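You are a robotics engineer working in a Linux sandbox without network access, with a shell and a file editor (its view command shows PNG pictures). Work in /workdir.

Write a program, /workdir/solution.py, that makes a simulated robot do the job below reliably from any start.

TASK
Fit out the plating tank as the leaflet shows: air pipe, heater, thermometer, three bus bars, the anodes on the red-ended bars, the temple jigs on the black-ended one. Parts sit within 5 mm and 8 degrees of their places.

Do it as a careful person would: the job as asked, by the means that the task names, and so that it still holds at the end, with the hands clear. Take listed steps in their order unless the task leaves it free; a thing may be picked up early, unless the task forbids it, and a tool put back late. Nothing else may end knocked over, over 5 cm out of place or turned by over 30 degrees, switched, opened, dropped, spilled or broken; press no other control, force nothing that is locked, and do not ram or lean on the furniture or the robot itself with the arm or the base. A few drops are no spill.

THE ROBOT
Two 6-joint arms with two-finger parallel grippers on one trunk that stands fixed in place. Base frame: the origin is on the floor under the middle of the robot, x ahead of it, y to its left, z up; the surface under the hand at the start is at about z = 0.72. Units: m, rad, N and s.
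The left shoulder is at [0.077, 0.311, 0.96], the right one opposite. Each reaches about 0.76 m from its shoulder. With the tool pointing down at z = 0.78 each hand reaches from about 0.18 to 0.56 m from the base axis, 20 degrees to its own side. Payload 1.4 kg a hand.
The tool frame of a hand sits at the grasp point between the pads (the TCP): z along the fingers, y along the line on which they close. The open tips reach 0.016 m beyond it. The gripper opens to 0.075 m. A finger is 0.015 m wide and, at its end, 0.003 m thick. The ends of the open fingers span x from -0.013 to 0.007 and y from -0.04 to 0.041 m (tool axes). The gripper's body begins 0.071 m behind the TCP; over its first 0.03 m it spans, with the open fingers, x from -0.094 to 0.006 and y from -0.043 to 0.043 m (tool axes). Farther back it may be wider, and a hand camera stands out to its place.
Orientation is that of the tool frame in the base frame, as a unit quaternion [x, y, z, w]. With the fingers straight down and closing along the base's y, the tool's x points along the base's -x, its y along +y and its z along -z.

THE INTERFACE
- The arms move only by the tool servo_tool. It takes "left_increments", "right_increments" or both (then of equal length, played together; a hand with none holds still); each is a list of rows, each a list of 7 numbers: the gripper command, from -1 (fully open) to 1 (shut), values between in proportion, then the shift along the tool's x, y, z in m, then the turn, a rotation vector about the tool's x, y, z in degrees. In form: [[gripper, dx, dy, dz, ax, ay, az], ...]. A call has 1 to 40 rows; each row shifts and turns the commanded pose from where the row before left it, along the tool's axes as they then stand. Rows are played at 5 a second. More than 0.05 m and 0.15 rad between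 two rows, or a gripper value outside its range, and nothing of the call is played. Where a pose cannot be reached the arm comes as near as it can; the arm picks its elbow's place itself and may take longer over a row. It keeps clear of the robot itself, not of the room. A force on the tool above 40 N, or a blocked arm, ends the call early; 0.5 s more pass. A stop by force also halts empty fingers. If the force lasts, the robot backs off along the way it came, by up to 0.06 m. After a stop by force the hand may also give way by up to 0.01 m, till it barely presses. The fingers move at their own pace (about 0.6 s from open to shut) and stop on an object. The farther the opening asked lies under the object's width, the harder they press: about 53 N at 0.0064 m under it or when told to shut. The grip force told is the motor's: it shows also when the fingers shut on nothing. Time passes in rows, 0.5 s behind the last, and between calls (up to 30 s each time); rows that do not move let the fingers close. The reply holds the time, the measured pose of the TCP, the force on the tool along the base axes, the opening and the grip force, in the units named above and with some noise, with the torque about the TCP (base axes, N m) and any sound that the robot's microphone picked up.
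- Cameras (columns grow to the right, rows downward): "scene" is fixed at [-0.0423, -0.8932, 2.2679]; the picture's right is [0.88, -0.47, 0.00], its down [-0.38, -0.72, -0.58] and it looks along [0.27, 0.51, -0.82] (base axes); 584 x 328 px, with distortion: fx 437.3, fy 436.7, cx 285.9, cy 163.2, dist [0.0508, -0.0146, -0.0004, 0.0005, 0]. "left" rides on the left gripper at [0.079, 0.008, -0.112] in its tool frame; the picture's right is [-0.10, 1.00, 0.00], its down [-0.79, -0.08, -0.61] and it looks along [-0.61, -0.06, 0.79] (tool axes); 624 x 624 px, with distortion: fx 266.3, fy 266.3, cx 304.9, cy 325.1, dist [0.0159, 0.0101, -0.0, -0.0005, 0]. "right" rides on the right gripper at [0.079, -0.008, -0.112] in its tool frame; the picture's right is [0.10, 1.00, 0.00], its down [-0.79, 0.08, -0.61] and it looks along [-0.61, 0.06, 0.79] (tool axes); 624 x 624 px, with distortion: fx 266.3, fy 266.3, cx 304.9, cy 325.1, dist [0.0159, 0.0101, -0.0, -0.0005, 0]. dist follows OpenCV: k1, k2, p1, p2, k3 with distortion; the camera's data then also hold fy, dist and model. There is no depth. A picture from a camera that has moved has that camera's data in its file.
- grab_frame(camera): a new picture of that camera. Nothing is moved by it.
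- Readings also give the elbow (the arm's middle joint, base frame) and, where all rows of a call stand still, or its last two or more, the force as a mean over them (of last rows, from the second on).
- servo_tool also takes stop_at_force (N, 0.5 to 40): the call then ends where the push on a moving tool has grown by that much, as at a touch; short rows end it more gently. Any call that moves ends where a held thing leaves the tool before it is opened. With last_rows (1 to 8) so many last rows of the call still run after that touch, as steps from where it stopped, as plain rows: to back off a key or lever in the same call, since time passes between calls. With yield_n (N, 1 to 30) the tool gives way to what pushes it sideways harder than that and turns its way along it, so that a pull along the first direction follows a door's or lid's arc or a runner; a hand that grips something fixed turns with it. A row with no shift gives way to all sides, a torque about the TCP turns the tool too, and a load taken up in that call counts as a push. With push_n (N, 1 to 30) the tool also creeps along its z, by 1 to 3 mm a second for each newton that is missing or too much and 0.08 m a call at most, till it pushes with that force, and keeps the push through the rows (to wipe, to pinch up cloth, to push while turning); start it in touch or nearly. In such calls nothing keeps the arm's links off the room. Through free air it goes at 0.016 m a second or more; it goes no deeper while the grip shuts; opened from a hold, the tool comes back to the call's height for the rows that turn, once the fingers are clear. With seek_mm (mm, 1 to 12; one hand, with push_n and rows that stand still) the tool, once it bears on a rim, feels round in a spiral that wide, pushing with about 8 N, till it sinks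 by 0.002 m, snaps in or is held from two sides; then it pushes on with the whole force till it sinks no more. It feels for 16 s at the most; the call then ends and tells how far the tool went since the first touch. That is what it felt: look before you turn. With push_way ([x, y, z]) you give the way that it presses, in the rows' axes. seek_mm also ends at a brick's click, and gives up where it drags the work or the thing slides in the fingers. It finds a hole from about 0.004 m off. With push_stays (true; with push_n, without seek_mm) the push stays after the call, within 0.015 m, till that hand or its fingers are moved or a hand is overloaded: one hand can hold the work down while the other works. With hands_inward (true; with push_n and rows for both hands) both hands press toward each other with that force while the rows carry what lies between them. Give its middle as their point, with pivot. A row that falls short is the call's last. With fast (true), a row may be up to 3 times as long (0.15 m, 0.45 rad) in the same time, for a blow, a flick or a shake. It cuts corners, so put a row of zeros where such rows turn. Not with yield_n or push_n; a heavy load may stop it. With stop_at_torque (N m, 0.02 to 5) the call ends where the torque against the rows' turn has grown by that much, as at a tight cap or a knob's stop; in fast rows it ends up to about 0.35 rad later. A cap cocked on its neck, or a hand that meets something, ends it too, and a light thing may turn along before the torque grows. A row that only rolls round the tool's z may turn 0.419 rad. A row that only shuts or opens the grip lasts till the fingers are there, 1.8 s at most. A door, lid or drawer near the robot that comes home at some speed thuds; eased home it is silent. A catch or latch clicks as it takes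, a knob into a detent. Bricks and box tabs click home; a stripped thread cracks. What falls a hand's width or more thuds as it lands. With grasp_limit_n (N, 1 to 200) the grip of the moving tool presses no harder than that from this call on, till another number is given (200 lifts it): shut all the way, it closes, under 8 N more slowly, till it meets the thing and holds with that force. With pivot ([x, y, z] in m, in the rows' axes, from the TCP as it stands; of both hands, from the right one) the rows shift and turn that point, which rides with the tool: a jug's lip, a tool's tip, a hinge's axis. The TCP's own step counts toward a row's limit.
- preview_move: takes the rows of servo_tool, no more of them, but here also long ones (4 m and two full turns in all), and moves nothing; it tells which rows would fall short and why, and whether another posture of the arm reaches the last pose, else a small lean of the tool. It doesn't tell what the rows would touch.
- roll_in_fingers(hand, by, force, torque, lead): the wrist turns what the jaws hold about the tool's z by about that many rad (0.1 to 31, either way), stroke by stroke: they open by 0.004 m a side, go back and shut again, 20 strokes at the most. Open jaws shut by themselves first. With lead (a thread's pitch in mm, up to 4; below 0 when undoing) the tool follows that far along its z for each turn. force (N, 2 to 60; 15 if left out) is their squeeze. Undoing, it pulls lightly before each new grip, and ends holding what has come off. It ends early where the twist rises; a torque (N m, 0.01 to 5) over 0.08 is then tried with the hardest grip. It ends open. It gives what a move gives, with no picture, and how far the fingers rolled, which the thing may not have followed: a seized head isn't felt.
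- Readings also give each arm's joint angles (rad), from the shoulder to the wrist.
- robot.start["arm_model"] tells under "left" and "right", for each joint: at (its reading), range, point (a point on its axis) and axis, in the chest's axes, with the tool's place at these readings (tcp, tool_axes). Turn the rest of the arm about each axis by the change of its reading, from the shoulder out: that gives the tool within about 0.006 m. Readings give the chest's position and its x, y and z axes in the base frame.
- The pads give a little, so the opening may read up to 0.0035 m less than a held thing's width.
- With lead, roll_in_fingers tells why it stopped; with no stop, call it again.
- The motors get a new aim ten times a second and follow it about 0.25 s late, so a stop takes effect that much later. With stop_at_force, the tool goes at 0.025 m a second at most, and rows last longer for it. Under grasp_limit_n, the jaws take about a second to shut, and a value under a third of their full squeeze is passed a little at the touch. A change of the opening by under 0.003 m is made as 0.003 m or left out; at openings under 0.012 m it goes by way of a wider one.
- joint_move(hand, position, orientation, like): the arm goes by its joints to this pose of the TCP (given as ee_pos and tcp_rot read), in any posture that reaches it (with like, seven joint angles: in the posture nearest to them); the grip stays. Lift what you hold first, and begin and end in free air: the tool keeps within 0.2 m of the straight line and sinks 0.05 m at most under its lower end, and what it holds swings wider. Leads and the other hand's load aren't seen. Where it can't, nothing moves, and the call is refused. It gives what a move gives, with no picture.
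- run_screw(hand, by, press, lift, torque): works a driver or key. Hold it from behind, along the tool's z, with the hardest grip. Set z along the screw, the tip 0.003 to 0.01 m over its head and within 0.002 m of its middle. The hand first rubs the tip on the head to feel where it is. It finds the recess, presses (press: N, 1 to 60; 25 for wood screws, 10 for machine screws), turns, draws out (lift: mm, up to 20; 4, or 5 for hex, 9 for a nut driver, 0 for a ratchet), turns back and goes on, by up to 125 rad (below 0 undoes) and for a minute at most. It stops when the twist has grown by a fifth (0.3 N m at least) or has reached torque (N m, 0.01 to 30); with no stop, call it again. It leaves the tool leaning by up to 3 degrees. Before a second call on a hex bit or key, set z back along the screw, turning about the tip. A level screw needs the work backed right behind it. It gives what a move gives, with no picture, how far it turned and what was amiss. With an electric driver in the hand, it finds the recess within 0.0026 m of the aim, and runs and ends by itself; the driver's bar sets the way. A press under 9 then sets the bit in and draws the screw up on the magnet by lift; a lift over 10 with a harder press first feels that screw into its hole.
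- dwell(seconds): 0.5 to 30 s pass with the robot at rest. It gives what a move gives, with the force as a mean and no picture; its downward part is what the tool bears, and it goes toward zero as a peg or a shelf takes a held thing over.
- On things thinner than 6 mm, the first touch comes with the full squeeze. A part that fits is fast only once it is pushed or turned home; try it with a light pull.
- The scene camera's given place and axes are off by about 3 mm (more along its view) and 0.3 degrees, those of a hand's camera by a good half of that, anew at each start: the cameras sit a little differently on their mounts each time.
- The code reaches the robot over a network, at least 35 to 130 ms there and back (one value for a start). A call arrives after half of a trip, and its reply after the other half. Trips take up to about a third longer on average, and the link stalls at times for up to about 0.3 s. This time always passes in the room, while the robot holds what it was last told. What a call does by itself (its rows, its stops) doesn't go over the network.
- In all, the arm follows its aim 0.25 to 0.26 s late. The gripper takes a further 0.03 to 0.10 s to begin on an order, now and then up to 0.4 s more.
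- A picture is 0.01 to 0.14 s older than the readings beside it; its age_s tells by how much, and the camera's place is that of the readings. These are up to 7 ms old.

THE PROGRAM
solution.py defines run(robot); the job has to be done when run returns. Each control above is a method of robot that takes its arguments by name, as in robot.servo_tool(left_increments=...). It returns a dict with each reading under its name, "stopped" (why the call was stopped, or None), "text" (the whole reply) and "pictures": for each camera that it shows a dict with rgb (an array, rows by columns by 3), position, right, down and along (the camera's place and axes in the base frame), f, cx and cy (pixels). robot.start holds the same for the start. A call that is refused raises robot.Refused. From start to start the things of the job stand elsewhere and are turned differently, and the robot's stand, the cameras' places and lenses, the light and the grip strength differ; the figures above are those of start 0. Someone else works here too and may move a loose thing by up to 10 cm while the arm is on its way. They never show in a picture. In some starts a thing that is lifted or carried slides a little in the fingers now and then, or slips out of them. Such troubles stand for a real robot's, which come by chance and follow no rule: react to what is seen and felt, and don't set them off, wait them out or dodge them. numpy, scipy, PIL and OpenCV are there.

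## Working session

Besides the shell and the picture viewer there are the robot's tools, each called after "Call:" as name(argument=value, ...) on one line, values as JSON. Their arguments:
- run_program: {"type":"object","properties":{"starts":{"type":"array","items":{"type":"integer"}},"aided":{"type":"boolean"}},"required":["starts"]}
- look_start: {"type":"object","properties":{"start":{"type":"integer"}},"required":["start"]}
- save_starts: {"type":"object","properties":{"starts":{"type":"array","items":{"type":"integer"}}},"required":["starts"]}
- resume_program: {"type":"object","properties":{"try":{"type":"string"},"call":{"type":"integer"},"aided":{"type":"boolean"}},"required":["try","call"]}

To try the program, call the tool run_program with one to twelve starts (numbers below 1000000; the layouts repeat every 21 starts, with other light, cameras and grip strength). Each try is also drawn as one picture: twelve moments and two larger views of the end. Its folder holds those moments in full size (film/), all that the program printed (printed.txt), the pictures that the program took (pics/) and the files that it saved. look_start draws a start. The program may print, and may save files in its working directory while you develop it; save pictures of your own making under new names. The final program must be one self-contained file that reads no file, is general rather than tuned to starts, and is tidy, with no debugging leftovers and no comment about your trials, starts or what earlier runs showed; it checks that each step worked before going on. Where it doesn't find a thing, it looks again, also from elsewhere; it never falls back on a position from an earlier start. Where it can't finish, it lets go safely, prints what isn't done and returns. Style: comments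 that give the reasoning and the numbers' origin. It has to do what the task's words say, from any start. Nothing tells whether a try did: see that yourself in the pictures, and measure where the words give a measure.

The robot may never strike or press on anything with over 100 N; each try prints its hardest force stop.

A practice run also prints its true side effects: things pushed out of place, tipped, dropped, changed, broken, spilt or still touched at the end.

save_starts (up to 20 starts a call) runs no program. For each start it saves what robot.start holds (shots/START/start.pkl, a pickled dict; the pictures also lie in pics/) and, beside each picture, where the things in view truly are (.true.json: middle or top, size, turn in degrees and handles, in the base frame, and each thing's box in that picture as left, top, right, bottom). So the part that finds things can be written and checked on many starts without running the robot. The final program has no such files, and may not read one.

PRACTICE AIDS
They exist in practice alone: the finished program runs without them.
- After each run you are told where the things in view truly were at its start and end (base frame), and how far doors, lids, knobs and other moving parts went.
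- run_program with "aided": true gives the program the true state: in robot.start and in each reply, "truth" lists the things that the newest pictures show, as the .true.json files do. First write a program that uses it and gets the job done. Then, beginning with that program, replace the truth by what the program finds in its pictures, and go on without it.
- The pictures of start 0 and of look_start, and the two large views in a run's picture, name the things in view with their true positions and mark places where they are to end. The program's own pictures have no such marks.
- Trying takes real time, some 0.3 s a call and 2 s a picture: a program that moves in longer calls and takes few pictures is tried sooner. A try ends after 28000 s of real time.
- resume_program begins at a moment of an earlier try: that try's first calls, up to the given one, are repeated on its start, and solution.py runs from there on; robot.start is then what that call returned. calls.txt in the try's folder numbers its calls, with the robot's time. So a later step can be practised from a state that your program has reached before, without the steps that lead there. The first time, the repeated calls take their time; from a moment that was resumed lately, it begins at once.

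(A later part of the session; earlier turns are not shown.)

```bash
cd /workdir && cat src/55_arm.py src/60_scene.py
```

```text
# ------------------------------------------------------------------- the arms

class Trouble(Exception):
    """A step did not go as planned."""


def raised(M, height):
    return shift(z=height) @ M


def subdivide(poses, step):
    """The poses after the first, with more between them at most step mm or step / 4 degrees apart."""
    result = []
    for A, B in zip(poses, poses[1:]):
        count = int(max(distance(A, B) / MM, 4 * angle_between(A, B)) / step) + 1
        result += [between(A, B, k / count) for k in range(1, count + 1)]
    return result


class Arm:
    """Moves one hand to true poses, as far as the belief knows the arm's errors.

    Three poses are kept in the motors' terms: where they read, where they are meant to
    read (the aim), and the command. The command leads each joint by what its friction
    will cost, and adds trims that are learnt from the misses."""

    DRAG = np.array([1.5, 4, 4, 10, 11, 9]) * 1e-3  # rad by which a joint trails a slow command
    FINGERTIPS = np.array([[0, 0, 8 * MM]])

    def __init__(self, robot, belief, side):
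        self.robot, self.side = robot, side
        self.linkage = Linkage(robot.start, side)
        self.links = Links(belief, self.linkage)
        self.hand = Frame(belief, self.links, np.eye(4), slack(0.5, 0.5, 0.5, 0.2, 0.2, 0.2))
        self.read = self.aim = self.command = self.linkage.tool(self.linkage.at_start)
        self.mount = inv(self.read) @ camera_pose(robot.start["pictures"][side])
        self.camera = Frame(belief, self.hand, self.mount, slack(1.2, 1.2, 2, 0.2, 0.2, 0.2))
        self.lead, self.joint_trim, self.trim = np.zeros(6), np.zeros(6), np.zeros(3)
        self.grip, self.opening = -1.0, robot.start[side + "_grip_width"] / MM
        self.in_step = False  # whether self.command is exactly the robot's own commanded pose
        self.held = None

    def shapes(self):
        """Hand and arm as they stand now."""
        _, points, axes = self.links.chain()
        limbs = [(LIMB, pose(np.c_[way, axes[1], np.cross(way, axes[1])], a))
                 for a, way in zip(points[1:3], unit(np.diff(points[1:4], axis=0)))]
        return hand_shapes(self.hand.pose, self.opening) + limbs

    def note(self, reply):
        self.read, self.opening = tool_pose(reply, self.side), reply[self.side + "_grip_width"] / MM
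        self.links.read(self.linkage.angles(self.read))

    def wait(self, seconds=0.5):
        self.note(self.robot.dwell(seconds=seconds))

    def picture(self):
        self.wait()
        # A picture's pose has more digits than a reading, so it serves as the reading.
        view = View(self.robot.grab_frame(camera=self.side)["pictures"][self.side])
        self.read = view.pose @ inv(self.mount)
        self.links.read(self.linkage.angles(self.read))
        return view

    def get_in_step(self):
        """Stay where the hand is, by a move after which the commanded pose is known exactly."""
        here = self.read
        self.note(self.robot.joint_move(hand=self.side, position=here[:3, 3].tolist(),
                                        orientation=Rotation.from_matrix(here[:3, :3]).as_quat().tolist(),
                                        like=self.linkage.readings(self.linkage.angles(here)).tolist()))
        self.aim, self.command, self.in_step = here, here, True

    def play(self, commands, pace, **options):
        """Command these poses in turn, at pace mm a row. False if the robot stopped short."""
        way = [self.command] + subdivide([self.command] + commands, pace)
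        for first in range(0, len(way) - 1, 40):
            stretch = way[first:first + 41]
            steps = [inv(A) @ B for A, B in zip(stretch, stretch[1:])]
            rows = [[self.grip, *D[:3, 3].tolist(), *np.degrees(rotvec(D)).tolist()] for D in steps]
            reply = self.robot.servo_tool(**{self.side + "_increments": rows}, **options)
            self.note(reply)
            if reply["stopped"]:
                # The robot leaves its command on the way, as far along as the tool got.
                self.command = min(stretch[:1] + subdivide(stretch, 1), key=lambda M: distance(M, self.read))
                self.aim, self.in_step = self.read, False
                return False
            self.command = stretch[-1]
        return True

    def aim_at(self, tool):
        """Make this true pose the aim, and return the command for it."""
        q = self.links.motors_for(tool @ inv(self.hand.value))
        self.lead = (self.lead + 4 * (q - self.linkage.angles(self.aim)) / self.DRAG).clip(-1, 1)
        self.aim = self.linkage.tool(q)
        return pose(p=self.trim) @ self.linkage.tool(q + self.lead * self.DRAG + self.joint_trim)

    def go(self, tools, pace=30):
        """Straight from pose to pose, through free air."""
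        self.trim, self.joint_trim = np.zeros(3), np.zeros(6)
        return self.play([self.aim_at(tool) for tool in tools], pace)

    def miss(self, points):
        """The way from where these points of the hand are to their aim."""
        return apply(self.aim, points) - apply(self.read, points)

    def step_to(self, tool, points, gain=0.4):
        """One short, slow step that takes back a share of the last miss of these points.

        Each step scatters by about half a millimetre, so taking back more would only add noise."""
        self.trim = (self.trim + gain * self.miss(points).mean(0).clip(-3 * MM, 3 * MM)).clip(-8 * MM, 8 * MM)
        return self.play([self.aim_at(tool)], 12, stop_at_force=40)

    def settle(self, tool, points, within):
        """In free air, turn the hand to this pose and bring these points to within so many mm."""
        for _ in range(6):
            self.step_to(tool, points)
            turn_miss = (self.linkage.angles(self.aim) - self.links.q)[3:]
            if np.abs(turn_miss).max() < 0.008 and np.linalg.norm(self.miss(points), axis=1).max() < within * MM:
                break
            self.joint_trim[3:] += 0.5 * turn_miss.clip(-0.02, 0.02)

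    def creep(self, start, end, points, step):
        """From one pose to the next in short steps. False, and no longer pressing, if the hand is held back."""
        way, free = unit(apply(end, points).mean(0) - apply(start, points).mean(0)), self.trim
        for tool in subdivide([start, end], step):
            # A lag of 3.5 mm is three times the scatter: see whether it lasts.
            for gain in (0.4, 0):
                moving = self.step_to(tool, points, gain)
                lag = self.miss(points).mean(0) @ way
                if not moving or lag < 3.5 * MM:
                    break
            # A command 6 mm beyond what the hand touches presses with about 11 N.
            if not moving or lag + max(0, (self.trim - free) @ way) > 6 * MM:
                self.trim = free
                self.relax()
                return False
            free = self.trim if lag < 1.5 * MM else free
        return True

    def relax(self):
        """Stop pressing."""
        self.lead, self.aim = np.zeros(6), self.read
        self.play([self.aim_at(self.hand.pose)], 12)

    def open_to(self, width):
        """Set the fingers; 0 shuts them with full force."""
        self.grip = float(np.clip(1 - width / 37.5, -1, 1))
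        self.play([self.command] * 2, 12)
# ------------------------------------------------------------ what stands where

ANYWHERE = slack(150, 150, 0.3, 0.1, 0.1, 30)
FEWEST_SAMPLES = 20
# A thing that is where the fit puts it shows about 0.75 of its edges. Chance gives 0.25,
# and a fit that has slid along the thing's own long edges up to 0.6.
SEEN, SURE = 0.45, 0.62


class Thing(Frame):
    def __init__(self, belief, name, shape):
        super().__init__(belief, None, np.eye(4), ANYWHERE)
        self.name, self.shape, self.lost = name, shape, True

    @property
    def located(self):
        return not self.lost and (not isinstance(self.parent, Thing) or self.parent.located)


class Part(Thing):
    """A thing that is to be fitted. Its home is the seat where it is kept beforehand."""

    def __init__(self, belief, name, shape, home=None):
        super().__init__(belief, name, shape)
        self.kind, self.home = KINDS[name], home
        if home:
            self.rest_in(home)

    def rest_in(self, seat):
        self.assume(seat.fixture, seat.local @ turn("x", self.kind.hang), self.kind.play)
        self.lost = False

    def sits_in(self, seat):
        """The task allows 5 mm and 8 degrees; some of that is kept back for errors of measurement."""
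        return self.located and distance(self.pose, seat.pose) < 4 * MM and angle_between(self.pose, seat.pose) < 7


class Seat:
    """A place for a part on a fixture, in mm."""

    def __init__(self, fixture, u, v, z):
        self.fixture, self.u, self.v, self.z = fixture, u, v, z

    @property
    def local(self):
        return shift(self.u, self.v, self.z)

    @property
    def pose(self):
        return self.fixture.pose @ self.local


class BarSeat(Seat):
    """A hook's place on a bus bar in the tank. The bar has some play in its notches."""

    def __init__(self, tank, bar, u):
        super().__init__(tank, u, 0, 125.7)
        self.bar = bar

    @property
    def local(self):
        u, v, _ = apply(self.bar.value, (self.u * MM, 0, 7.7 * MM)) / MM
        return shift((u + self.u) / 2, v, self.z)


class Scene:
    """The things on the table, and the means to find and measure them in pictures."""

    def __init__(self, belief, arms):
        self.belief, self.arms = belief, arms
        self.tank = Thing(belief, "tank", TANK)
        self.anode_stand = Thing(belief, "anode stand", ANODE_STAND)
        self.jig_stand = Thing(belief, "jig stand", JIG_STAND)
        self.holder = Thing(belief, "heater holder", HOLDER)
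        self.rest = Thing(belief, "bar rest", BAR_REST)
        self.pipe = Part(belief, "air pipe", PIPE)
        self.heater = Part(belief, "heater", HEATER, Seat(self.holder, -25, 0, 103.7))
        self.thermometer = Part(belief, "thermometer", THERMOMETER, Seat(self.holder, 25, 0, 103.7))
        self.bars = [Part(belief, "bus bar", BAR, Seat(self.rest, 0, v, 20)) for v in (30, 0, -30)]
        self.anodes = [Part(belief, "anode", ANODE, Seat(self.anode_stand, u, v, 117.7))
                       for v in (-35, 35) for u in (37, -37)]
        self.jigs = [Part(belief, "jig", JIG, Seat(self.jig_stand, 0, v, 117.7)) for v in (-35, 35)]
        self.things = [frame for frame in belief.frames if isinstance(frame, Thing)]

    def standing(self):
        """The things that stand on the table itself."""
        return [t for t in self.things if t.parent is None]

    def with_load(self, thing):
        return [thing] + [t for t in self.things if t.parent is thing and not t.lost]

    def shapes(self, without=()):
        return [(t.shape, t.pose) for t in self.things if t.located and t not in without]

    def edges(self, view, camera, group):
        """The edge samples of these things that the camera should see."""
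        view.pose = camera.pose
        others = self.shapes(group) + [s for arm in self.arms for s in arm.shapes()]
        return view.visible([(t.shape, t.pose) for t in group], others)

    def spread(self, camera, thing):
        """How the thing's pose against the camera hangs on the belief's errors, and its covariance.

        The added slack stands for the errors of the models themselves."""
        J = thing.relative_to(camera)
        return J, self.belief.spread(J) + np.diag(slack(0.15, 0.15, 0.15, 0.07, 0.07, 0.07) ** 2)

    def observe(self, view, camera, thing, needed=SEEN, group=None, within=np.inf):
        """Measure a thing in a picture and correct the belief by it.

        Returns the share of its edges that were found: if that is less than needed, the
        belief stays as it was. None means that too little of it is in sight."""
        group = group or [thing]
        samples = self.edges(view, camera, group)
        if len(samples) < FEWEST_SAMPLES:
            return None
        J, spread = self.spread(camera, thing)
        before, frame, eye, results = self.belief.save(), thing.pose, view.pose, []
        for guess, scale in view.fine_guesses(samples, frame, spread, within):
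            view.pose = eye
            x, narrowed = view.fit(samples, frame, spread, guess, scale)
            surprise = x @ np.linalg.solve(spread, x)
            fitted = moved(samples, frame @ screw(x) @ inv(frame))
            if within == np.inf and np.abs(view.project(fitted[:, :3]) - view.project(samples[:, :3])).max() < 4:
                self.belief.update(J, spread, x, narrowed)
            else:  # so far off that other edges may be in sight now: fit once more from there
                self.belief.update(J, spread, x, spread)
                fitted, there = self.edges(view, camera, group), thing.pose
                if len(fitted):
                    J_there, spread_there = self.spread(camera, thing)
                    x, narrowed = view.fit(fitted, there, spread_there, np.zeros(6), 1)
                    self.belief.update(J_there, spread_there, x, narrowed)
                    fitted = moved(fitted, there @ screw(x) @ inv(there))
            support = view.support(fitted) * min(1, 2 * len(fitted) / len(samples))
            results.append((support - 0.004 * surprise, support, self.belief.save()))
            self.belief.restore(before)
        _, support, after = max(results, key=lambda result: result[0])
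        if support >= needed:
            self.belief.restore(after)
        view.pose = camera.pose
        return support

    def observe_loose(self, view, camera, thing, sigmas, axes=np.eye(4)):
        """Measure a thing that has most likely kept its place, but may have slipped by so much."""
        before = self.belief.save()
        support = self.observe(view, camera, thing) or 0
        kept, needed = self.belief.save(), max(SEEN, support + 0.08)
        self.belief.restore(before)
        thing.loosen(sigmas, axes)
        slipped = self.observe(view, camera, thing, needed) or 0
        if slipped < needed:
            self.belief.restore(kept)
        view.pose = camera.pose
        return slipped if slipped >= needed else support

    def tell_bars_apart(self, view):
        """The bar with the least red end caps is the black one."""
        caps = np.array([(s * x, 0, 9.4) for s in (-1, 1) for x in range(140, 157, 4)]) * MM
        blinds = self.shapes(self.bars) + [s for arm in self.arms for s in arm.shapes()]
        colours = [view.colours(apply(bar.pose, caps), blinds) for bar in self.bars]
        if min(map(len, colours)) >= 4:
            redness = [np.median(c[:, 0] / c.sum(1)) for c in colours]
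            if sorted(redness)[1] > min(redness) + 0.1:
                for bar, value in zip(self.bars, redness):
                    bar.shape = BLACK_BAR if value == min(redness) else RED_BAR

    def anchor(self, view, camera):
        """Measure all that stands in sight, the best seen first, and follow what was moved.

        Returns the share of each one's edges that were found."""
        counts = {t: len(self.edges(view, camera, [t])) for t in self.standing() if t.located}
        shown = [t for t in sorted(counts, key=counts.get, reverse=True) if counts[t] > 3 * FEWEST_SAMPLES]
        within = np.inf
        if shown and np.trace(self.spread(camera, shown[0])[1][3:, 3:]) > np.radians(1.5) ** 2:
            # The camera's own pose is vague, and one thing alone can mislead: get a first
            # idea from all of them together, without counting it as knowledge.
            cov = self.belief.cov
            self.observe(view, camera, shown[0], group=[t for s in shown for t in self.with_load(s)])
            self.belief.cov, within = cov, 3
        supports = {t: self.observe(view, camera, t, SURE, within=within) or 0 for t in shown}
        for thing in [t for t in shown if supports[t] < SURE]:
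            supports[thing] = self.follow(view, camera, thing)
        return supports

    def follow(self, view, camera, thing):
        """A doubtful fit: take a clearly better one nearby if there is one."""
        group, last = self.with_load(thing), thing.pose
        needed = max(SEEN, self.observe(view, camera, thing, 2, group) or 0) + 0.1
        support = self.search(view, camera, thing, [last], slack(12, 12, 0.1, 0.1, 0.1, 4), needed)
        if support < SURE:
            seeds = [last @ shift(x, y) for x in (-80, 0, 80) for y in (-80, 0, 80)]
            support = max(support, self.search(view, camera, thing, seeds, slack(24, 24, 0.1, 0.1, 0.1, 12),
                                               max(needed, support + 0.02)))
        return support if support >= needed else self.observe(view, camera, thing) or 0

    def search(self, view, camera, thing, seeds, cell, needed):
        """Look for a thing standing on the table, in cells of this spread round the seed poses."""
        before, was_lost, group = self.belief.save(), thing.lost, self.with_load(thing)
        view.pose = camera.pose
        others = self.shapes(group)
        blinds = others + [s for arm in self.arms for s in arm.shapes()]
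        layout = [(t.shape, inv(thing.pose) @ t.pose) for t in group]
        candidates = []
        for seed in seeds:
            if not view.inside(view.project(apply(seed, thing.shape.corners))).any():
                continue
            samples = view.visible([(shape, seed @ M) for shape, M in layout], blinds)
            if len(samples) > 3 * FEWEST_SAMPLES:
                guesses = view.guesses(samples, seed, np.diag(cell ** 2), 2 if len(seeds) > 1 else 5, 1500)
                candidates += [(score * len(samples) ** 0.25, seed @ screw(x)) for score, x, _ in guesses]
        tried, best = [], (0, before)
        for _, M in sorted(candidates, key=lambda candidate: -candidate[0]):
            if len(tried) == 6 or best[0] > 0.75:
                break
            if any(distance(M, other) < 8 * MM and angle_between(M, other) < 6 for other in tried):
                continue
            if clearance([(thing.shape, M)], others) < -8 * MM:
                continue
            tried.append(M)
            thing.assume(None, on_table(*M[:2, 3], yaw_of(M)), ANYWHERE)
            thing.lost = False
            support = self.observe(view, camera, thing, group=group, within=5) or 0
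            # A few edges that peep out from behind something else prove little.
            alone = len(view.visible([(t.shape, t.pose) for t in group]))
            support *= min(1, len(self.edges(view, camera, group)) / max(0.6 * alone, 4 * FEWEST_SAMPLES))
            best = max(best, (support, self.belief.save()), key=lambda result: result[0])
            self.belief.restore(before)
        found = best[0] >= needed
        self.belief.restore(best[1] if found else before)
        thing.lost = was_lost and not found
        return best[0]

    def search_table(self, view, camera, thing):
        """Anywhere within reach, turned up to 50 degrees either way from facing the robot."""
        seeds = [on_table(x, y, yaw) for x in (0.36, 0.48, 0.6) for y in np.arange(-0.54, 0.45, 0.12)
                 for yaw in (-123, -90, -57)]
        seeds = [M for M in seeds if view.inside(view.project(apply(M, [thing.shape.centre])))[0]]
        support = self.search(view, camera, thing, seeds, slack(36, 36, 0.1, 0.1, 0.1, 10), 0.5)
        if thing.located and support < 0.75:
            self.search(view, camera, thing, [thing.pose], slack(12, 12, 0.1, 0.1, 0.1, 4), support + 0.03)
```

```bash
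cd /workdir && cat src/70_planner.py src/80_job.py; cat dev/x_trace.py dev/x_run.py dev/rec.py dev/tr.sh dev/build.sh dev/replay.py
```

```text
# ------------------------------------------------------------------- planning

# Which arm takes a part by which grip to which seat. For skew and lean, see Kind.
Plan = collections.namedtuple("Plan", "cost arm grip skew lean seat")


def poses_out(source, kind):
    return [source @ shift(*stop[:3]) for stop in kind.way_out]


def poses_in(seat, kind, lean):
    poses = [seat.pose @ shift(u * np.sign(seat.u), v, height) for u, v, height, _ in kind.way_in]
    for stop, depth in enumerate(kind.pivots):
        # A leaning bar cannot sink as far into its notches: 0.14 mm less a degree.
        poses[stop] = poses[stop] @ shift(z=0.14 * lean - depth) @ turn("x", lean) @ shift(z=depth)
    return poses


class Planner:
    def __init__(self, scene):
        self.scene = scene

    def obstacles(self, without):
        return self.scene.shapes(without) + [(FURNITURE, np.eye(4))]

    def transfer(self, part, seat, source=None):
        """The best plan to take the part from source to the seat, or None. With no source it is in a hand."""
        kind, options = part.kind, []
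        if source is None:
            arms, grips, skews = [arm for arm in self.scene.arms if arm.held is part], inv(part.value)[None], (0,)
        else:
            arms, grips, skews = self.scene.arms, kind.grips, kind.skews
        tilts = np.degrees(np.arccos(-grips[:, 2, 2]))
        for arm, skew, lean in itertools.product(arms, skews, kind.leans):
            poses = [] if source is None else poses_out(source @ turn("x", skew), kind)
            tools = np.array(poses + poses_in(seat, kind, lean))[:, None] @ grips
            margin = arm.links.margin(tools).min(0)
            wrist_yaw = np.degrees(np.abs(arm.linkage.angles(tools)[..., 4])).max(0)
            # Prefer a hand that is near upright, straight on its arm and well inside its range.
            costs = np.abs(tilts - 25) / 10 + wrist_yaw / 30 + (skew + lean) / 5 + ((0.035 - margin).clip(0) / 0.012) ** 2
            options += [(Plan(costs[i], arm, grips[i], skew, lean, seat), i, tools[-1, i])
                        for i in np.flatnonzero(margin > (2 * MM if source is None else 6 * MM))]
        obstacles, best = self.obstacles([part]), None

        def gap(tool):
            """The fingertips should keep 4 mm from things, the rest of the hand 12 mm."""
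            return min(3 * clearance(hand_shapes(tool, kind.opening)[1:], obstacles, 4 * MM),
                       clearance([(PALM, tool), (CAMERA, tool)], obstacles, 12 * MM))

        @functools.cache
        def gap_at_source(i, skew):
            return 12 * MM if source is None else gap(source @ turn("x", skew) @ grips[i])

        for plan, i, seated in sorted(options, key=lambda option: option[0].cost):
            if best and plan.cost > best.cost:
                break
            least = gap_at_source(i, plan.skew) > 0 and min(gap_at_source(i, plan.skew), gap(seated))
            plan = plan._replace(cost=plan.cost + (12 * MM - least) / (2 * MM))
            if least > 0 and (not best or plan.cost < best.cost):
                best = plan
        return best

    def route(self, arm, goal):
        """Tool poses from where the hand is to the goal: up by the shoulder, across by the joints, down."""
        start, root = arm.hand.pose, arm.links.root
        obstacles = self.obstacles([arm.held])
        obstacles += [s for other in self.scene.arms if other is not arm
                      for s in other.shapes() + [(CAMERA, other.hand.pose)]]

        def gap(tool):
            load = [(arm.held.shape, tool @ arm.held.value)] if arm.held else []
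            return clearance(hand_shapes(tool, arm.opening) + [(CAMERA, tool)] + load, obstacles, 25 * MM)

        def lifted(tool, height):
            q = arm.linkage.angles(inv(root) @ tool)
            angle = max(0, height - tool[2, 3]) / np.linalg.norm(tool[:2, 3] - root[:2, 3] - arm.linkage.base[:2])
            return arm.links.nearest(q + angle * np.array([0, -1, 0, 0.5, 0, 0]))

        best, ends = (-np.inf, None), [(tool, gap(tool)) for tool in (start, goal)]
        for height in (0, 0.94, 0.97, 1.0, 1.03, 1.06, 1.1):
            corners = [lifted(start, 0), lifted(start, height), lifted(goal, height), lifted(goal, 0)]
            way = [root @ arm.linkage.tool(a + (b - a) * share) for a, b in zip(corners, corners[1:])
                   for share in np.linspace(0, 1, int(np.abs(b - a).max() / 0.04) + 2)[1:] if (a != b).any()]
            way = way or [start]
            # The gap may be as narrow as it is at either end, and must widen from there.
            spare = min(gap(tool) - min(20 * MM, *(g + 0.15 * distance(tool, end) - MM for end, g in ends))
                        for tool in way)
            best = max(best, (spare, way), key=lambda option: option[0])
            if spare >= 0:
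                break
        if best[0] < -12 * MM:
            raise Trouble("no free way for the %s hand" % arm.side)
        return best[1]
# -------------------------------------------------------------------- the job

PARKED = {"left": hand_at((320, 420, 1030), 0, 15), "right": hand_at((320, -420, 1030), 0, 15)}
LOOKOUTS = {"left": [hand_at((370, 220, 1050), 0, 12), hand_at((430, 100, 1030), -25, 25),
                     hand_at((370, 330, 1050), -15, 12)],
            "right": [hand_at((370, -250, 1050), 0, 12), hand_at((430, -130, 1020), 25, 25),
                      hand_at((370, -380, 1050), 10, 12)]}
HOVER = 0.93  # a hand this high clears everything on the table by 30 mm
SLIP = slack(7, 0.2, 7, 1, 7, 1)  # between the pads a part can slide and swing, in the tool's axes
ASTRAY = slack(6, 6, 6, 8, 5, 5)  # a part that has missed its seat


class Job:
    def __init__(self, robot):
        self.belief = Belief()
        self.arms = self.left, self.right = [Arm(robot, self.belief, side) for side in ("left", "right")]
        self.scene = Scene(self.belief, self.arms)
        self.planner = Planner(self.scene)

    # -- looking

    def look(self, arm):
        """Take a picture and measure what stands on the table."""
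        self.view = arm.picture()
        self.supports = self.scene.anchor(self.view, arm.camera)

    def survey(self):
        """Find whatever is missing, from as many lookouts as it takes."""
        scene = self.scene
        near = {self.left: [scene.tank, scene.anode_stand, scene.holder],
                self.right: [scene.tank, scene.rest, scene.jig_stand, scene.pipe]}
        for round_number, arm in itertools.product(range(3), self.arms):
            missing = [t for t in scene.standing() if t.lost]
            # Two pictures with each hand teach the belief that arm's errors.
            if round_number == 2 and not missing and scene.bars[0].shape is not BAR:
                return
            self.travel(arm, LOOKOUTS[arm.side][round_number])
            self.look(arm)
            for thing in missing:
                if round_number or thing in near[arm]:
                    scene.search_table(self.view, arm.camera, thing)
            if scene.rest.located and scene.bars[0].shape is BAR:
                scene.tell_bars_apart(self.view)
        for thing in scene.standing():
            if thing.lost:
                raise Trouble("the %s is not to be seen" % thing.name)

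    def check_source(self, arm, part):
        """Look at a part that is about to be taken."""
        expected = part.pose
        self.look(arm)
        if self.scene.observe_loose(self.view, arm.camera, part, ASTRAY) < SEEN:
            fixture = part.parent or part
            (part if self.supports.get(fixture, 0) >= SEEN else fixture).lost = True
            raise Trouble("the %s is not where it was" % part.name)
        if distance(part.pose, expected) > 12 * MM or angle_between(part.pose, expected) > 8:
            raise Trouble("the %s has been moved" % part.name)

    def check_hold(self, arm):
        """Look at the part in the hand, which may have slid or fallen out."""
        part, expected = arm.held, arm.held.value
        self.look(arm)
        if arm.opening < part.kind.width - 3.5:
            self.note_fall(arm)
        if self.scene.observe_loose(self.view, arm.camera, part, SLIP, inv(part.value)) < SEEN:
            raise Trouble("the %s cannot be made out in the hand" % part.name)
        if distance(part.value, expected) > 6 * MM or angle_between(part.value, expected) > 5:
            raise Trouble("the %s has slid in the fingers" % part.name)

    def check_seat(self, arm, seat):
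        """Look at the part in the hand and at where it is going."""
        expected = seat.pose
        self.check_hold(arm)
        if self.supports.get(seat.fixture, SEEN) < SEEN:
            seat.fixture.lost = True
            raise Trouble("the %s is not where it was" % seat.fixture.name)
        if isinstance(seat, BarSeat):
            self.scene.observe(self.view, arm.camera, seat.bar)
        if distance(seat.pose, expected) > 12 * MM:
            raise Trouble("the %s has been moved" % seat.fixture.name)

    def note_fall(self, arm):
        part, arm.held = arm.held, None
        part.hand_to(None)
        part.lost = True
        raise Trouble("the %s has fallen out of the hand" % part.name)

    # -- moving

    def travel(self, arm, goal):
        """Through free air, with the other hand out of the way."""
        other = self.left if arm is self.right else self.right
        if goal is not PARKED[arm.side] and distance(other.hand.pose, PARKED[other.side]) > 40 * MM:
            self.travel(other, PARKED[other.side])
        if not arm.in_step:
            arm.get_in_step()
        if not arm.go(self.planner.route(arm, goal)):
            raise Trouble("the %s arm was stopped on its way" % arm.side)

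    def withdraw(self, arm):
        """Straight up, until the hand and its load are above the rest or the arm's reach ends."""
        here = arm.hand.pose
        lowest = apply(arm.held.pose, arm.held.shape.corners)[:, 2].min() if arm.held else here[2, 3] - 0.06
        heights = [h for h in range(8, int((0.865 - lowest) / MM), 4) if arm.links.margin(raised(here, h)) > 3 * MM]
        if heights:
            arm.creep(here, raised(here, heights[-1]), arm.FINGERTIPS, 10)

    # -- one part

    def pick(self, part, plan):
        arm, kind = plan.arm, part.kind

        def grasp(height=0):
            return part.pose @ turn("x", plan.skew) @ shift(z=height) @ plan.grip

        arm.grip = 1 - kind.opening / 37.5
        self.travel(arm, grasp(max(45, (HOVER - grasp()[2, 3]) / MM)))
        self.check_source(arm, part)
        arm.go([grasp(32)])
        self.check_source(arm, part)
        arm.settle(grasp(28), arm.FINGERTIPS, 1.5)
        if not arm.creep(grasp(28), grasp(), arm.FINGERTIPS, 6):
            raise Trouble("something is in the fingers' way")
        self.check_source(arm, part)
        arm.settle(grasp(), arm.FINGERTIPS, 1.2)
        arm.open_to(0)
        if not kind.width - 3.5 < arm.opening < kind.width + 1.5:
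            arm.open_to(kind.opening)
            raise Trouble("the fingers did not close on the %s" % part.name)
        fixture, part.value = part.parent, part.value @ turn("x", plan.skew)
        part.hand_to(arm.hand)
        part.loosen(slack(0.5, 1.2, 0.5, 1.5, 1, 1.5), inv(part.value))  # the pads centre it and square it up
        arm.held = part
        if fixture:
            fixture.loosen(slack(0.7, 0.7, 0, 0, 0, 0.4))
        self.check_hold(arm)
        way = [M @ inv(part.value) for M in poses_out(part.pose, kind)]
        for start, end, stop in zip(way, way[1:], kind.way_out[1:]):
            if not arm.creep(start, end, apply(part.value, kind.tips), stop[3]):
                raise Trouble("the %s does not come free" % part.name)
        arm.links.shake(size=2)
        part.loosen(slack(0.5, 0.2, 0.5, 0.5, 1, 0.5), inv(part.value))
        self.check_hold(arm)

    def put(self, plan):
        arm, seat, part = plan.arm, plan.seat, plan.arm.held
        kind = part.kind

        def tool(stop):
            return poses_in(seat, kind, plan.lean)[stop] @ inv(part.value)

        def tips():
            return apply(part.value, kind.tips)

        self.travel(arm, raised(tool(0), 8))
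        part.loosen(slack(0.3, 0.1, 0.3, 0.3, 0.5, 0.3), inv(part.value))
        self.check_seat(arm, seat)
        arm.settle(tool(0), tips(), 1.5)
        for stop in range(1, len(kind.way_in)):
            self.check_seat(arm, seat)
            # Aim a little below the seat, to be sure of touching down.
            end = raised(tool(stop), -1.5) if stop == len(kind.way_in) - 1 else tool(stop)
            if not arm.creep(tool(stop - 1), end, tips(), kind.way_in[stop][3]):
                break
        self.check_seat(arm, seat)
        if arm.hand.pose[2, 3] - tool(-1)[2, 3] > 3 * MM:
            raise Trouble("the %s is held up on its way in" % part.name)
        arm.relax()
        arm.open_to(kind.opening)
        arm.held = None
        part.rest_in(seat)
        seat.fixture.loosen(slack(0.5, 0.5, 0, 0, 0, 0.2))
        arm.links.shake(size=2)
        arm.creep(arm.hand.pose, raised(arm.hand.pose, 36), arm.FINGERTIPS, 12)
        self.look(arm)
        part.lost = self.scene.observe_loose(self.view, arm.camera, part, ASTRAY) < SEEN

    def plan(self, part, seat, spare_seats):
        """Straight to the seat if a hand reaches; else by way of a free place, for a new grip."""
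        source = None if any(arm.held is part for arm in self.arms) else part.pose
        plan = self.planner.transfer(part, seat, source)
        for spare in spare_seats:
            if not plan and not part.sits_in(spare) and self.planner.transfer(part, seat, spare.pose):
                if clearance([(part.shape, raised(spare.pose, 2))], self.scene.shapes([part])) > -2 * MM:
                    plan = self.planner.transfer(part, spare, source)
        if not plan:
            raise Trouble("no hand reaches with the %s" % part.name)
        return plan

    def install(self, part, seat, spare_seats=()):
        """Bring a part to its seat, taking up again from wherever a step went wrong."""
        for _ in range(10):
            try:
                if not (part.located and seat.fixture.located):
                    raise SystemExit("lost")
                if part.parent is seat.fixture and part.sits_in(seat):
                    return
                plan = self.plan(part, seat, [*spare_seats, part.home] if part.home else [])
                if not plan.arm.held:
                    self.pick(part, plan)
                self.put(plan)
            except Trouble as trouble:
                print("%s: trying again" % trouble)
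            for arm in self.arms:
                self.withdraw(arm)
        raise Trouble("the %s would not go into its place" % part.name)

    def fit_out(self):
        scene, tank = self.scene, self.scene.tank
        self.survey()
        self.install(scene.pipe, Seat(tank, 0, 0, 7.8))
        self.install(scene.heater, Seat(tank, -111, 26, 118))
        self.install(scene.thermometer, Seat(tank, 111, 26, 118))
        far, near, black = sorted(scene.bars, key=lambda bar: bar.shape is BLACK_BAR)
        for bar, v in ((far, 48), (black, 0), (near, -48)):
            self.install(bar, Seat(tank, 0, v, 117.7))
        for anode, (bar, u) in zip(scene.anodes, ((far, 50), (far, -50), (near, 50), (near, -50))):
            self.install(anode, BarSeat(tank, bar, u), [BarSeat(tank, near, -50)])
        for jig, u in zip(scene.jigs, (60, -60)):
            self.install(jig, BarSeat(tank, black, u))
import os as _os
_T=open('trace.txt','w')
def _log(*a):print(*a,file=_T,flush=True)
def _f(v,k=1):return '['+' '.join('%.*f'%(k,x) for x in v)+']'
def _d(D):return _f(D[:3,3]/MM)+_f(np.degrees(rotvec(D)))
def _draw(view,groups,s=1):
    im=cv2.resize((255*(view.rgb[...,::-1]/255)**.7).astype(np.uint8),None,fx=s,fy=s,interpolation=cv2.INTER_CUBIC)
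    for smp in groups:
        if not len(smp):continue
        _,xy,n=view.outline(smp);gap,w=view.match(xy,n,1.5)
        for p,g,k in zip(xy,gap,w):
            cv2.circle(im,tuple(np.round(((p+.5)*s-.5)*16).astype(int)),10,(0,255,0) if k>0 and abs(g)<1 else (0,0,255),-1,cv2.LINE_AA,4)
    return np.ascontiguousarray(im[::-1,::-1])
class _S:seat=None;part=None;job=None;sup={}
def _wrap(cls,name,after=None,before=None):
    f=getattr(cls,name)
    def g(s,*a,**k):
        if before:before(s,*a,**k)
        r=f(s,*a,**k)
        if after:after(s,r,*a,**k)
        return r
    setattr(cls,name,g)
def _n():return _S.job.left.robot.n
def _play(s,r,commands,*a,**k):
    L=s.robot.last
    _log('    %d %s play%d at'%(_n(),s.side[0],len(commands)),_f(s.read[:3,3]/MM,0),'miss',_f((s.read[:3,3]-s.aim[:3,3])/MM),_f(np.degrees(rotvec(s.read@inv(s.aim)))),
         'trim',_f(s.trim/MM),'F',_f(L[s.side+'_wrist_force'],0),'w %.1f'%s.opening,L['stopped'] or '',L.get('sound','') or '')
_wrap(Arm,'play',_play)
def _look(s,r,arm):
    _S.arm=arm;_S.t=_n()
    _log('  %d LOOK %s'%(_n(),arm.side[0]),' '.join('%s %.2f'%(t.name[:5],v) for t,v in s.supports.items()));_pic()
def _pic():
    s=_S.job;_os.makedirs('look',exist_ok=True)
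    cv2.imwrite('look/%04d.jpg'%_n(),_draw(s.view,[s.scene.edges(s.view,_S.arm.camera,[t]) for t in s.scene.things if t.located]))
_wrap(Job,'look',_look)
def _loose(sc,r,view,camera,p,*a):
    s=_S.job;arm=_S.arm;_pic()
    txt='      = %s %.2f'%(p.name,r)
    if _S.seat:txt+=' seat'+_d(inv(_S.seat.pose)@p.pose)+' sd'+_f(np.sqrt(np.diag(s.belief.spread(p.relative_to(s.scene.tank))))[:3]/MM)
    if getattr(_S,'plan',None):txt+=' grip'+_d(inv(p.pose)@arm.hand.pose@inv(_S.plan.grip)@pose(p=_S.plan.grip[:3,3])@pose(p=-_S.plan.grip[:3,3]))
    T=[t for t in arm.robot.last.get('truth',[]) if p.name in t['name']]
    if T:
        c=apply(p.pose,p.shape.centre-[0,0,.003*(p.name in('heater','thermometer'))]);t=min(T,key=lambda t:np.linalg.norm(c-t['centre']))
        txt+=' true'+_f((t['centre']-c)/MM)+' tilt %s'%t['tilt']
    _log(txt)
_wrap(Scene,'observe_loose',_loose)
def _pick(s,part,plan):
    _S.plan=plan;_S.seat=None;z=plan.grip[:3,2]
    _log('%d PICK %s %s az %.0f tilt %.0f lean %d'%(_n(),part.name,plan.arm.side,np.degrees(np.arctan2(z[1],z[0])),np.degrees(np.arccos(-z[2])),plan.lean))
_wrap(Job,'pick',before=_pick)
def _put(s,plan):_S.seat=plan.seat;_log('%d PUT %s %s u %.0f v %.0f lean %d'%(_n(),plan.arm.held.name,plan.seat.fixture.name,*(plan.seat.local[:2,3]/MM),plan.lean))
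_wrap(Job,'put',before=_put)
def _init(s,r,*a):_S.job=s
_wrap(Job,'__init__',_init)
def _trouble(s,*a):Exception.__init__(s,*a);_log('%d TROUBLE'%_n(),*a)
Trouble.__init__=_trouble
def run(robot):
    try:Job(Recorder(robot)).fit_out();_log('END')
    except (Exception,SystemExit):
        _log(_tb.format_exc());print(_tb.format_exc()[-300:])
import pickle as _pk, time as _time, traceback as _tb
class Recorder:
    def __init__(s,robot):
        s._r=robot;s.start=robot.start;s.Refused=robot.Refused;s._f=open('log.pkl','wb');_pk.dump(robot.start,s._f);s.n=0;s.last=robot.start
    def __getattr__(s,name):
        def call(**k):
            s.n+=1
            try:r=getattr(s._r,name)(**k)
            except s.Refused as e:
                _pk.dump((name,k,str(e)),s._f);s._f.flush();raise
            o=dict(r)
            if o.get('pictures'):o['pictures']={c:dict(p,rgb=cv2.imencode('.png',p['rgb'],[cv2.IMWRITE_PNG_COMPRESSION,1])[1]) for c,p in o['pictures'].items()}
            _pk.dump((name,k,o),s._f);s._f.flush();s.last=r
            return r
        return call
# tr.sh RUN from to [all]: trace lines between call numbers
awk -v a=$2 -v b=$3 -v all=$4 '{if($1 ~ /^[0-9]+$/)n=$1; if(n>=a&&n<=b&&(all!=""||($0!~/play/&&$0!~/LOOK/)))print (($1=="=")?n:"") $0}' /workdir/runs/$1/trace.txt | sed 's/  */ /g; s/-0\.0/0/g; s/\b0\.0\b/0/g' | cut -c1-190
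cd /workdir; python3 - "$@" <<'P'
import glob,sys
parts=[open(f).read().strip('\n') for f in sorted(glob.glob('src/*.py'))]
open('dev/lib.py','w').write('\n\n\n'.join(parts)+'\n')
extra=[open(f).read() for f in sys.argv[1:] if f!='final']
if sys.argv[1:]: open('solution.py','w').write('\n\n\n'.join(parts+extra)+'\n')
P
import pickle,cv2,numpy as np
def load(path):
    f=open(path+'/log.pkl','rb');start=pickle.load(f);calls=[]
    while True:
        try:n,k,o=pickle.load(f)
        except EOFError:break
        if isinstance(o,dict) and o.get('pictures'):
            o['pictures']={c:dict(p,rgb=cv2.imdecode(p['rgb'],1)) for c,p in o['pictures'].items()}
        calls.append((n,k,o))
    return start,calls
class Replay:
    """Gives back the recorded replies in order."""
    class Refused(Exception):pass
        s.start,s.calls=load(path);s.n=0;s.last=s.start
    def __getattr__(s,name):
        def call(**k):
            if s.n>=len(s.calls):raise EOFError
            n,kk,o=s.calls[s.n];s.n+=1
            assert n==name,(s.n,n,name)
            if isinstance(o,str):raise s.Refused(o)
            s.last=o;return o
        return call
```

```bash
cd /workdir && ls runs/ | tail -8; bash dev/tr.sh 017_start7 0 1400 | cut -c1-160 | grep -n -v "^[0-9]* = " | head -80
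```

```text
014_start5
015_start5
016_start5
016_start7
017_start0
017_start3
017_start5
017_start7
1:18 PICK air pipe right az 110 tilt 49 lean 0
7:46 PUT air pipe tank u 0 v 0 lean 0
12:75 TROUBLE the air pipe has slid in the fingers
13:87 PUT air pipe tank u 0 v 0 lean 0
15:90 TROUBLE the air pipe has slid in the fingers
16:90 PUT air pipe tank u 0 v 0 lean 0
21:117 TROUBLE the air pipe has slid in the fingers
22:129 PUT air pipe tank u 0 v 0 lean 0
24:132 TROUBLE the air pipe has slid in the fingers
25:133 PUT air pipe tank u 0 v 0 lean 0
32:181 PICK heater left az 80 tilt 52 lean 0
38:220 PUT heater tank u -111 v 26 lean 0
45:272 PICK thermometer right az 120 tilt 46 lean 0
51:316 PUT thermometer tank u 111 v 26 lean 0
58:367 PICK bus bar right az 180 tilt 28 lean 28
64:399 PUT bus bar tank u 0 v 48 lean 28
69:425 TROUBLE the bus bar is held up on its way in
70:427 PUT bus bar tank u 0 v 48 lean 28
75:453 TROUBLE the bus bar is held up on its way in
76:456 PUT bus bar tank u 0 v 48 lean 28
80:477 TROUBLE the bus bar is held up on its way in
81:477 PUT bus bar tank u 0 v 48 lean 28
87:518 PICK bus bar right az 180 tilt 28 lean 18
93:555 PUT bus bar tank u 0 v 0 lean 18
99:598 PICK bus bar right az 180 tilt 25 lean 8
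105:632 PUT bus bar tank u 0 v -48 lean 8
111:673 PICK anode left az 90 tilt 52 lean 0
117:714 PUT anode tank u -50 v -48 lean 0
122:741 TROUBLE the anode has slid in the fingers
123:750 PUT anode tank u -50 v -48 lean 0
125:753 TROUBLE the anode has slid in the fingers
126:753 PUT anode tank u -50 v -48 lean 0
130:769 TROUBLE the anode is held up on its way in
131:769 PUT anode tank u -50 v -48 lean 0
138:816 PICK anode right az 90 tilt 49 lean 0
143:845 TROUBLE the anode has slid in the fingers
144:856 PUT anode tank u 49 v 48 lean 0
146:859 TROUBLE the anode has slid in the fingers
147:859 PUT anode tank u 49 v 48 lean 0
154:906 PICK anode left az 90 tilt 52 lean 0
160:947 PUT anode tank u -50 v -48 lean 0
165:974 TROUBLE the anode has slid in the fingers
166:983 PUT anode tank u -50 v 48 lean 4
170:1002 TROUBLE the anode is held up on its way in
171:1002 PUT anode tank u -50 v -48 lean 0
176:1029 TROUBLE the anode is held up on its way in
177:1037 PUT anode tank u -50 v -48 lean 4
184:1084 PICK anode right az 90 tilt 52 lean 4
188:1099 TROUBLE the anode has been moved
189:1105 TROUBLE no hand reaches with the anode
190:1105 TROUBLE no hand reaches with the anode
191:1105 TROUBLE no hand reaches with the anode
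192:1105 TROUBLE no hand reaches with the anode
193:1105 TROUBLE no hand reaches with the anode
194:1105 TROUBLE the anode would not go into its place
195:Traceback (most recent call last):
196: File "solution.py", line 1668, in run
197: try:Job(Recorder(robot)).fit_out();_log('END')
198: ~~~~~~~~~~~~~~~~~~~~~~~~~~~~^^
199: File "solution.py", line 1585, in fit_out
200: self.install(anode, BarSeat(tank, bar, u), [BarSeat(tank, near, -50)])
201: ~~~~~~~~~~~~^^^^^^^^^^^^^^^^^^^^^^^^^^^^^^^^^^^^^^^^^^^^^^^^^^^^^^^^^^
202: File "solution.py", line 1573, in install
203: raise Trouble("the %s would not go into its place" % part.name)
204:<run_path>.Trouble: the anode would not go into its place
205:
```

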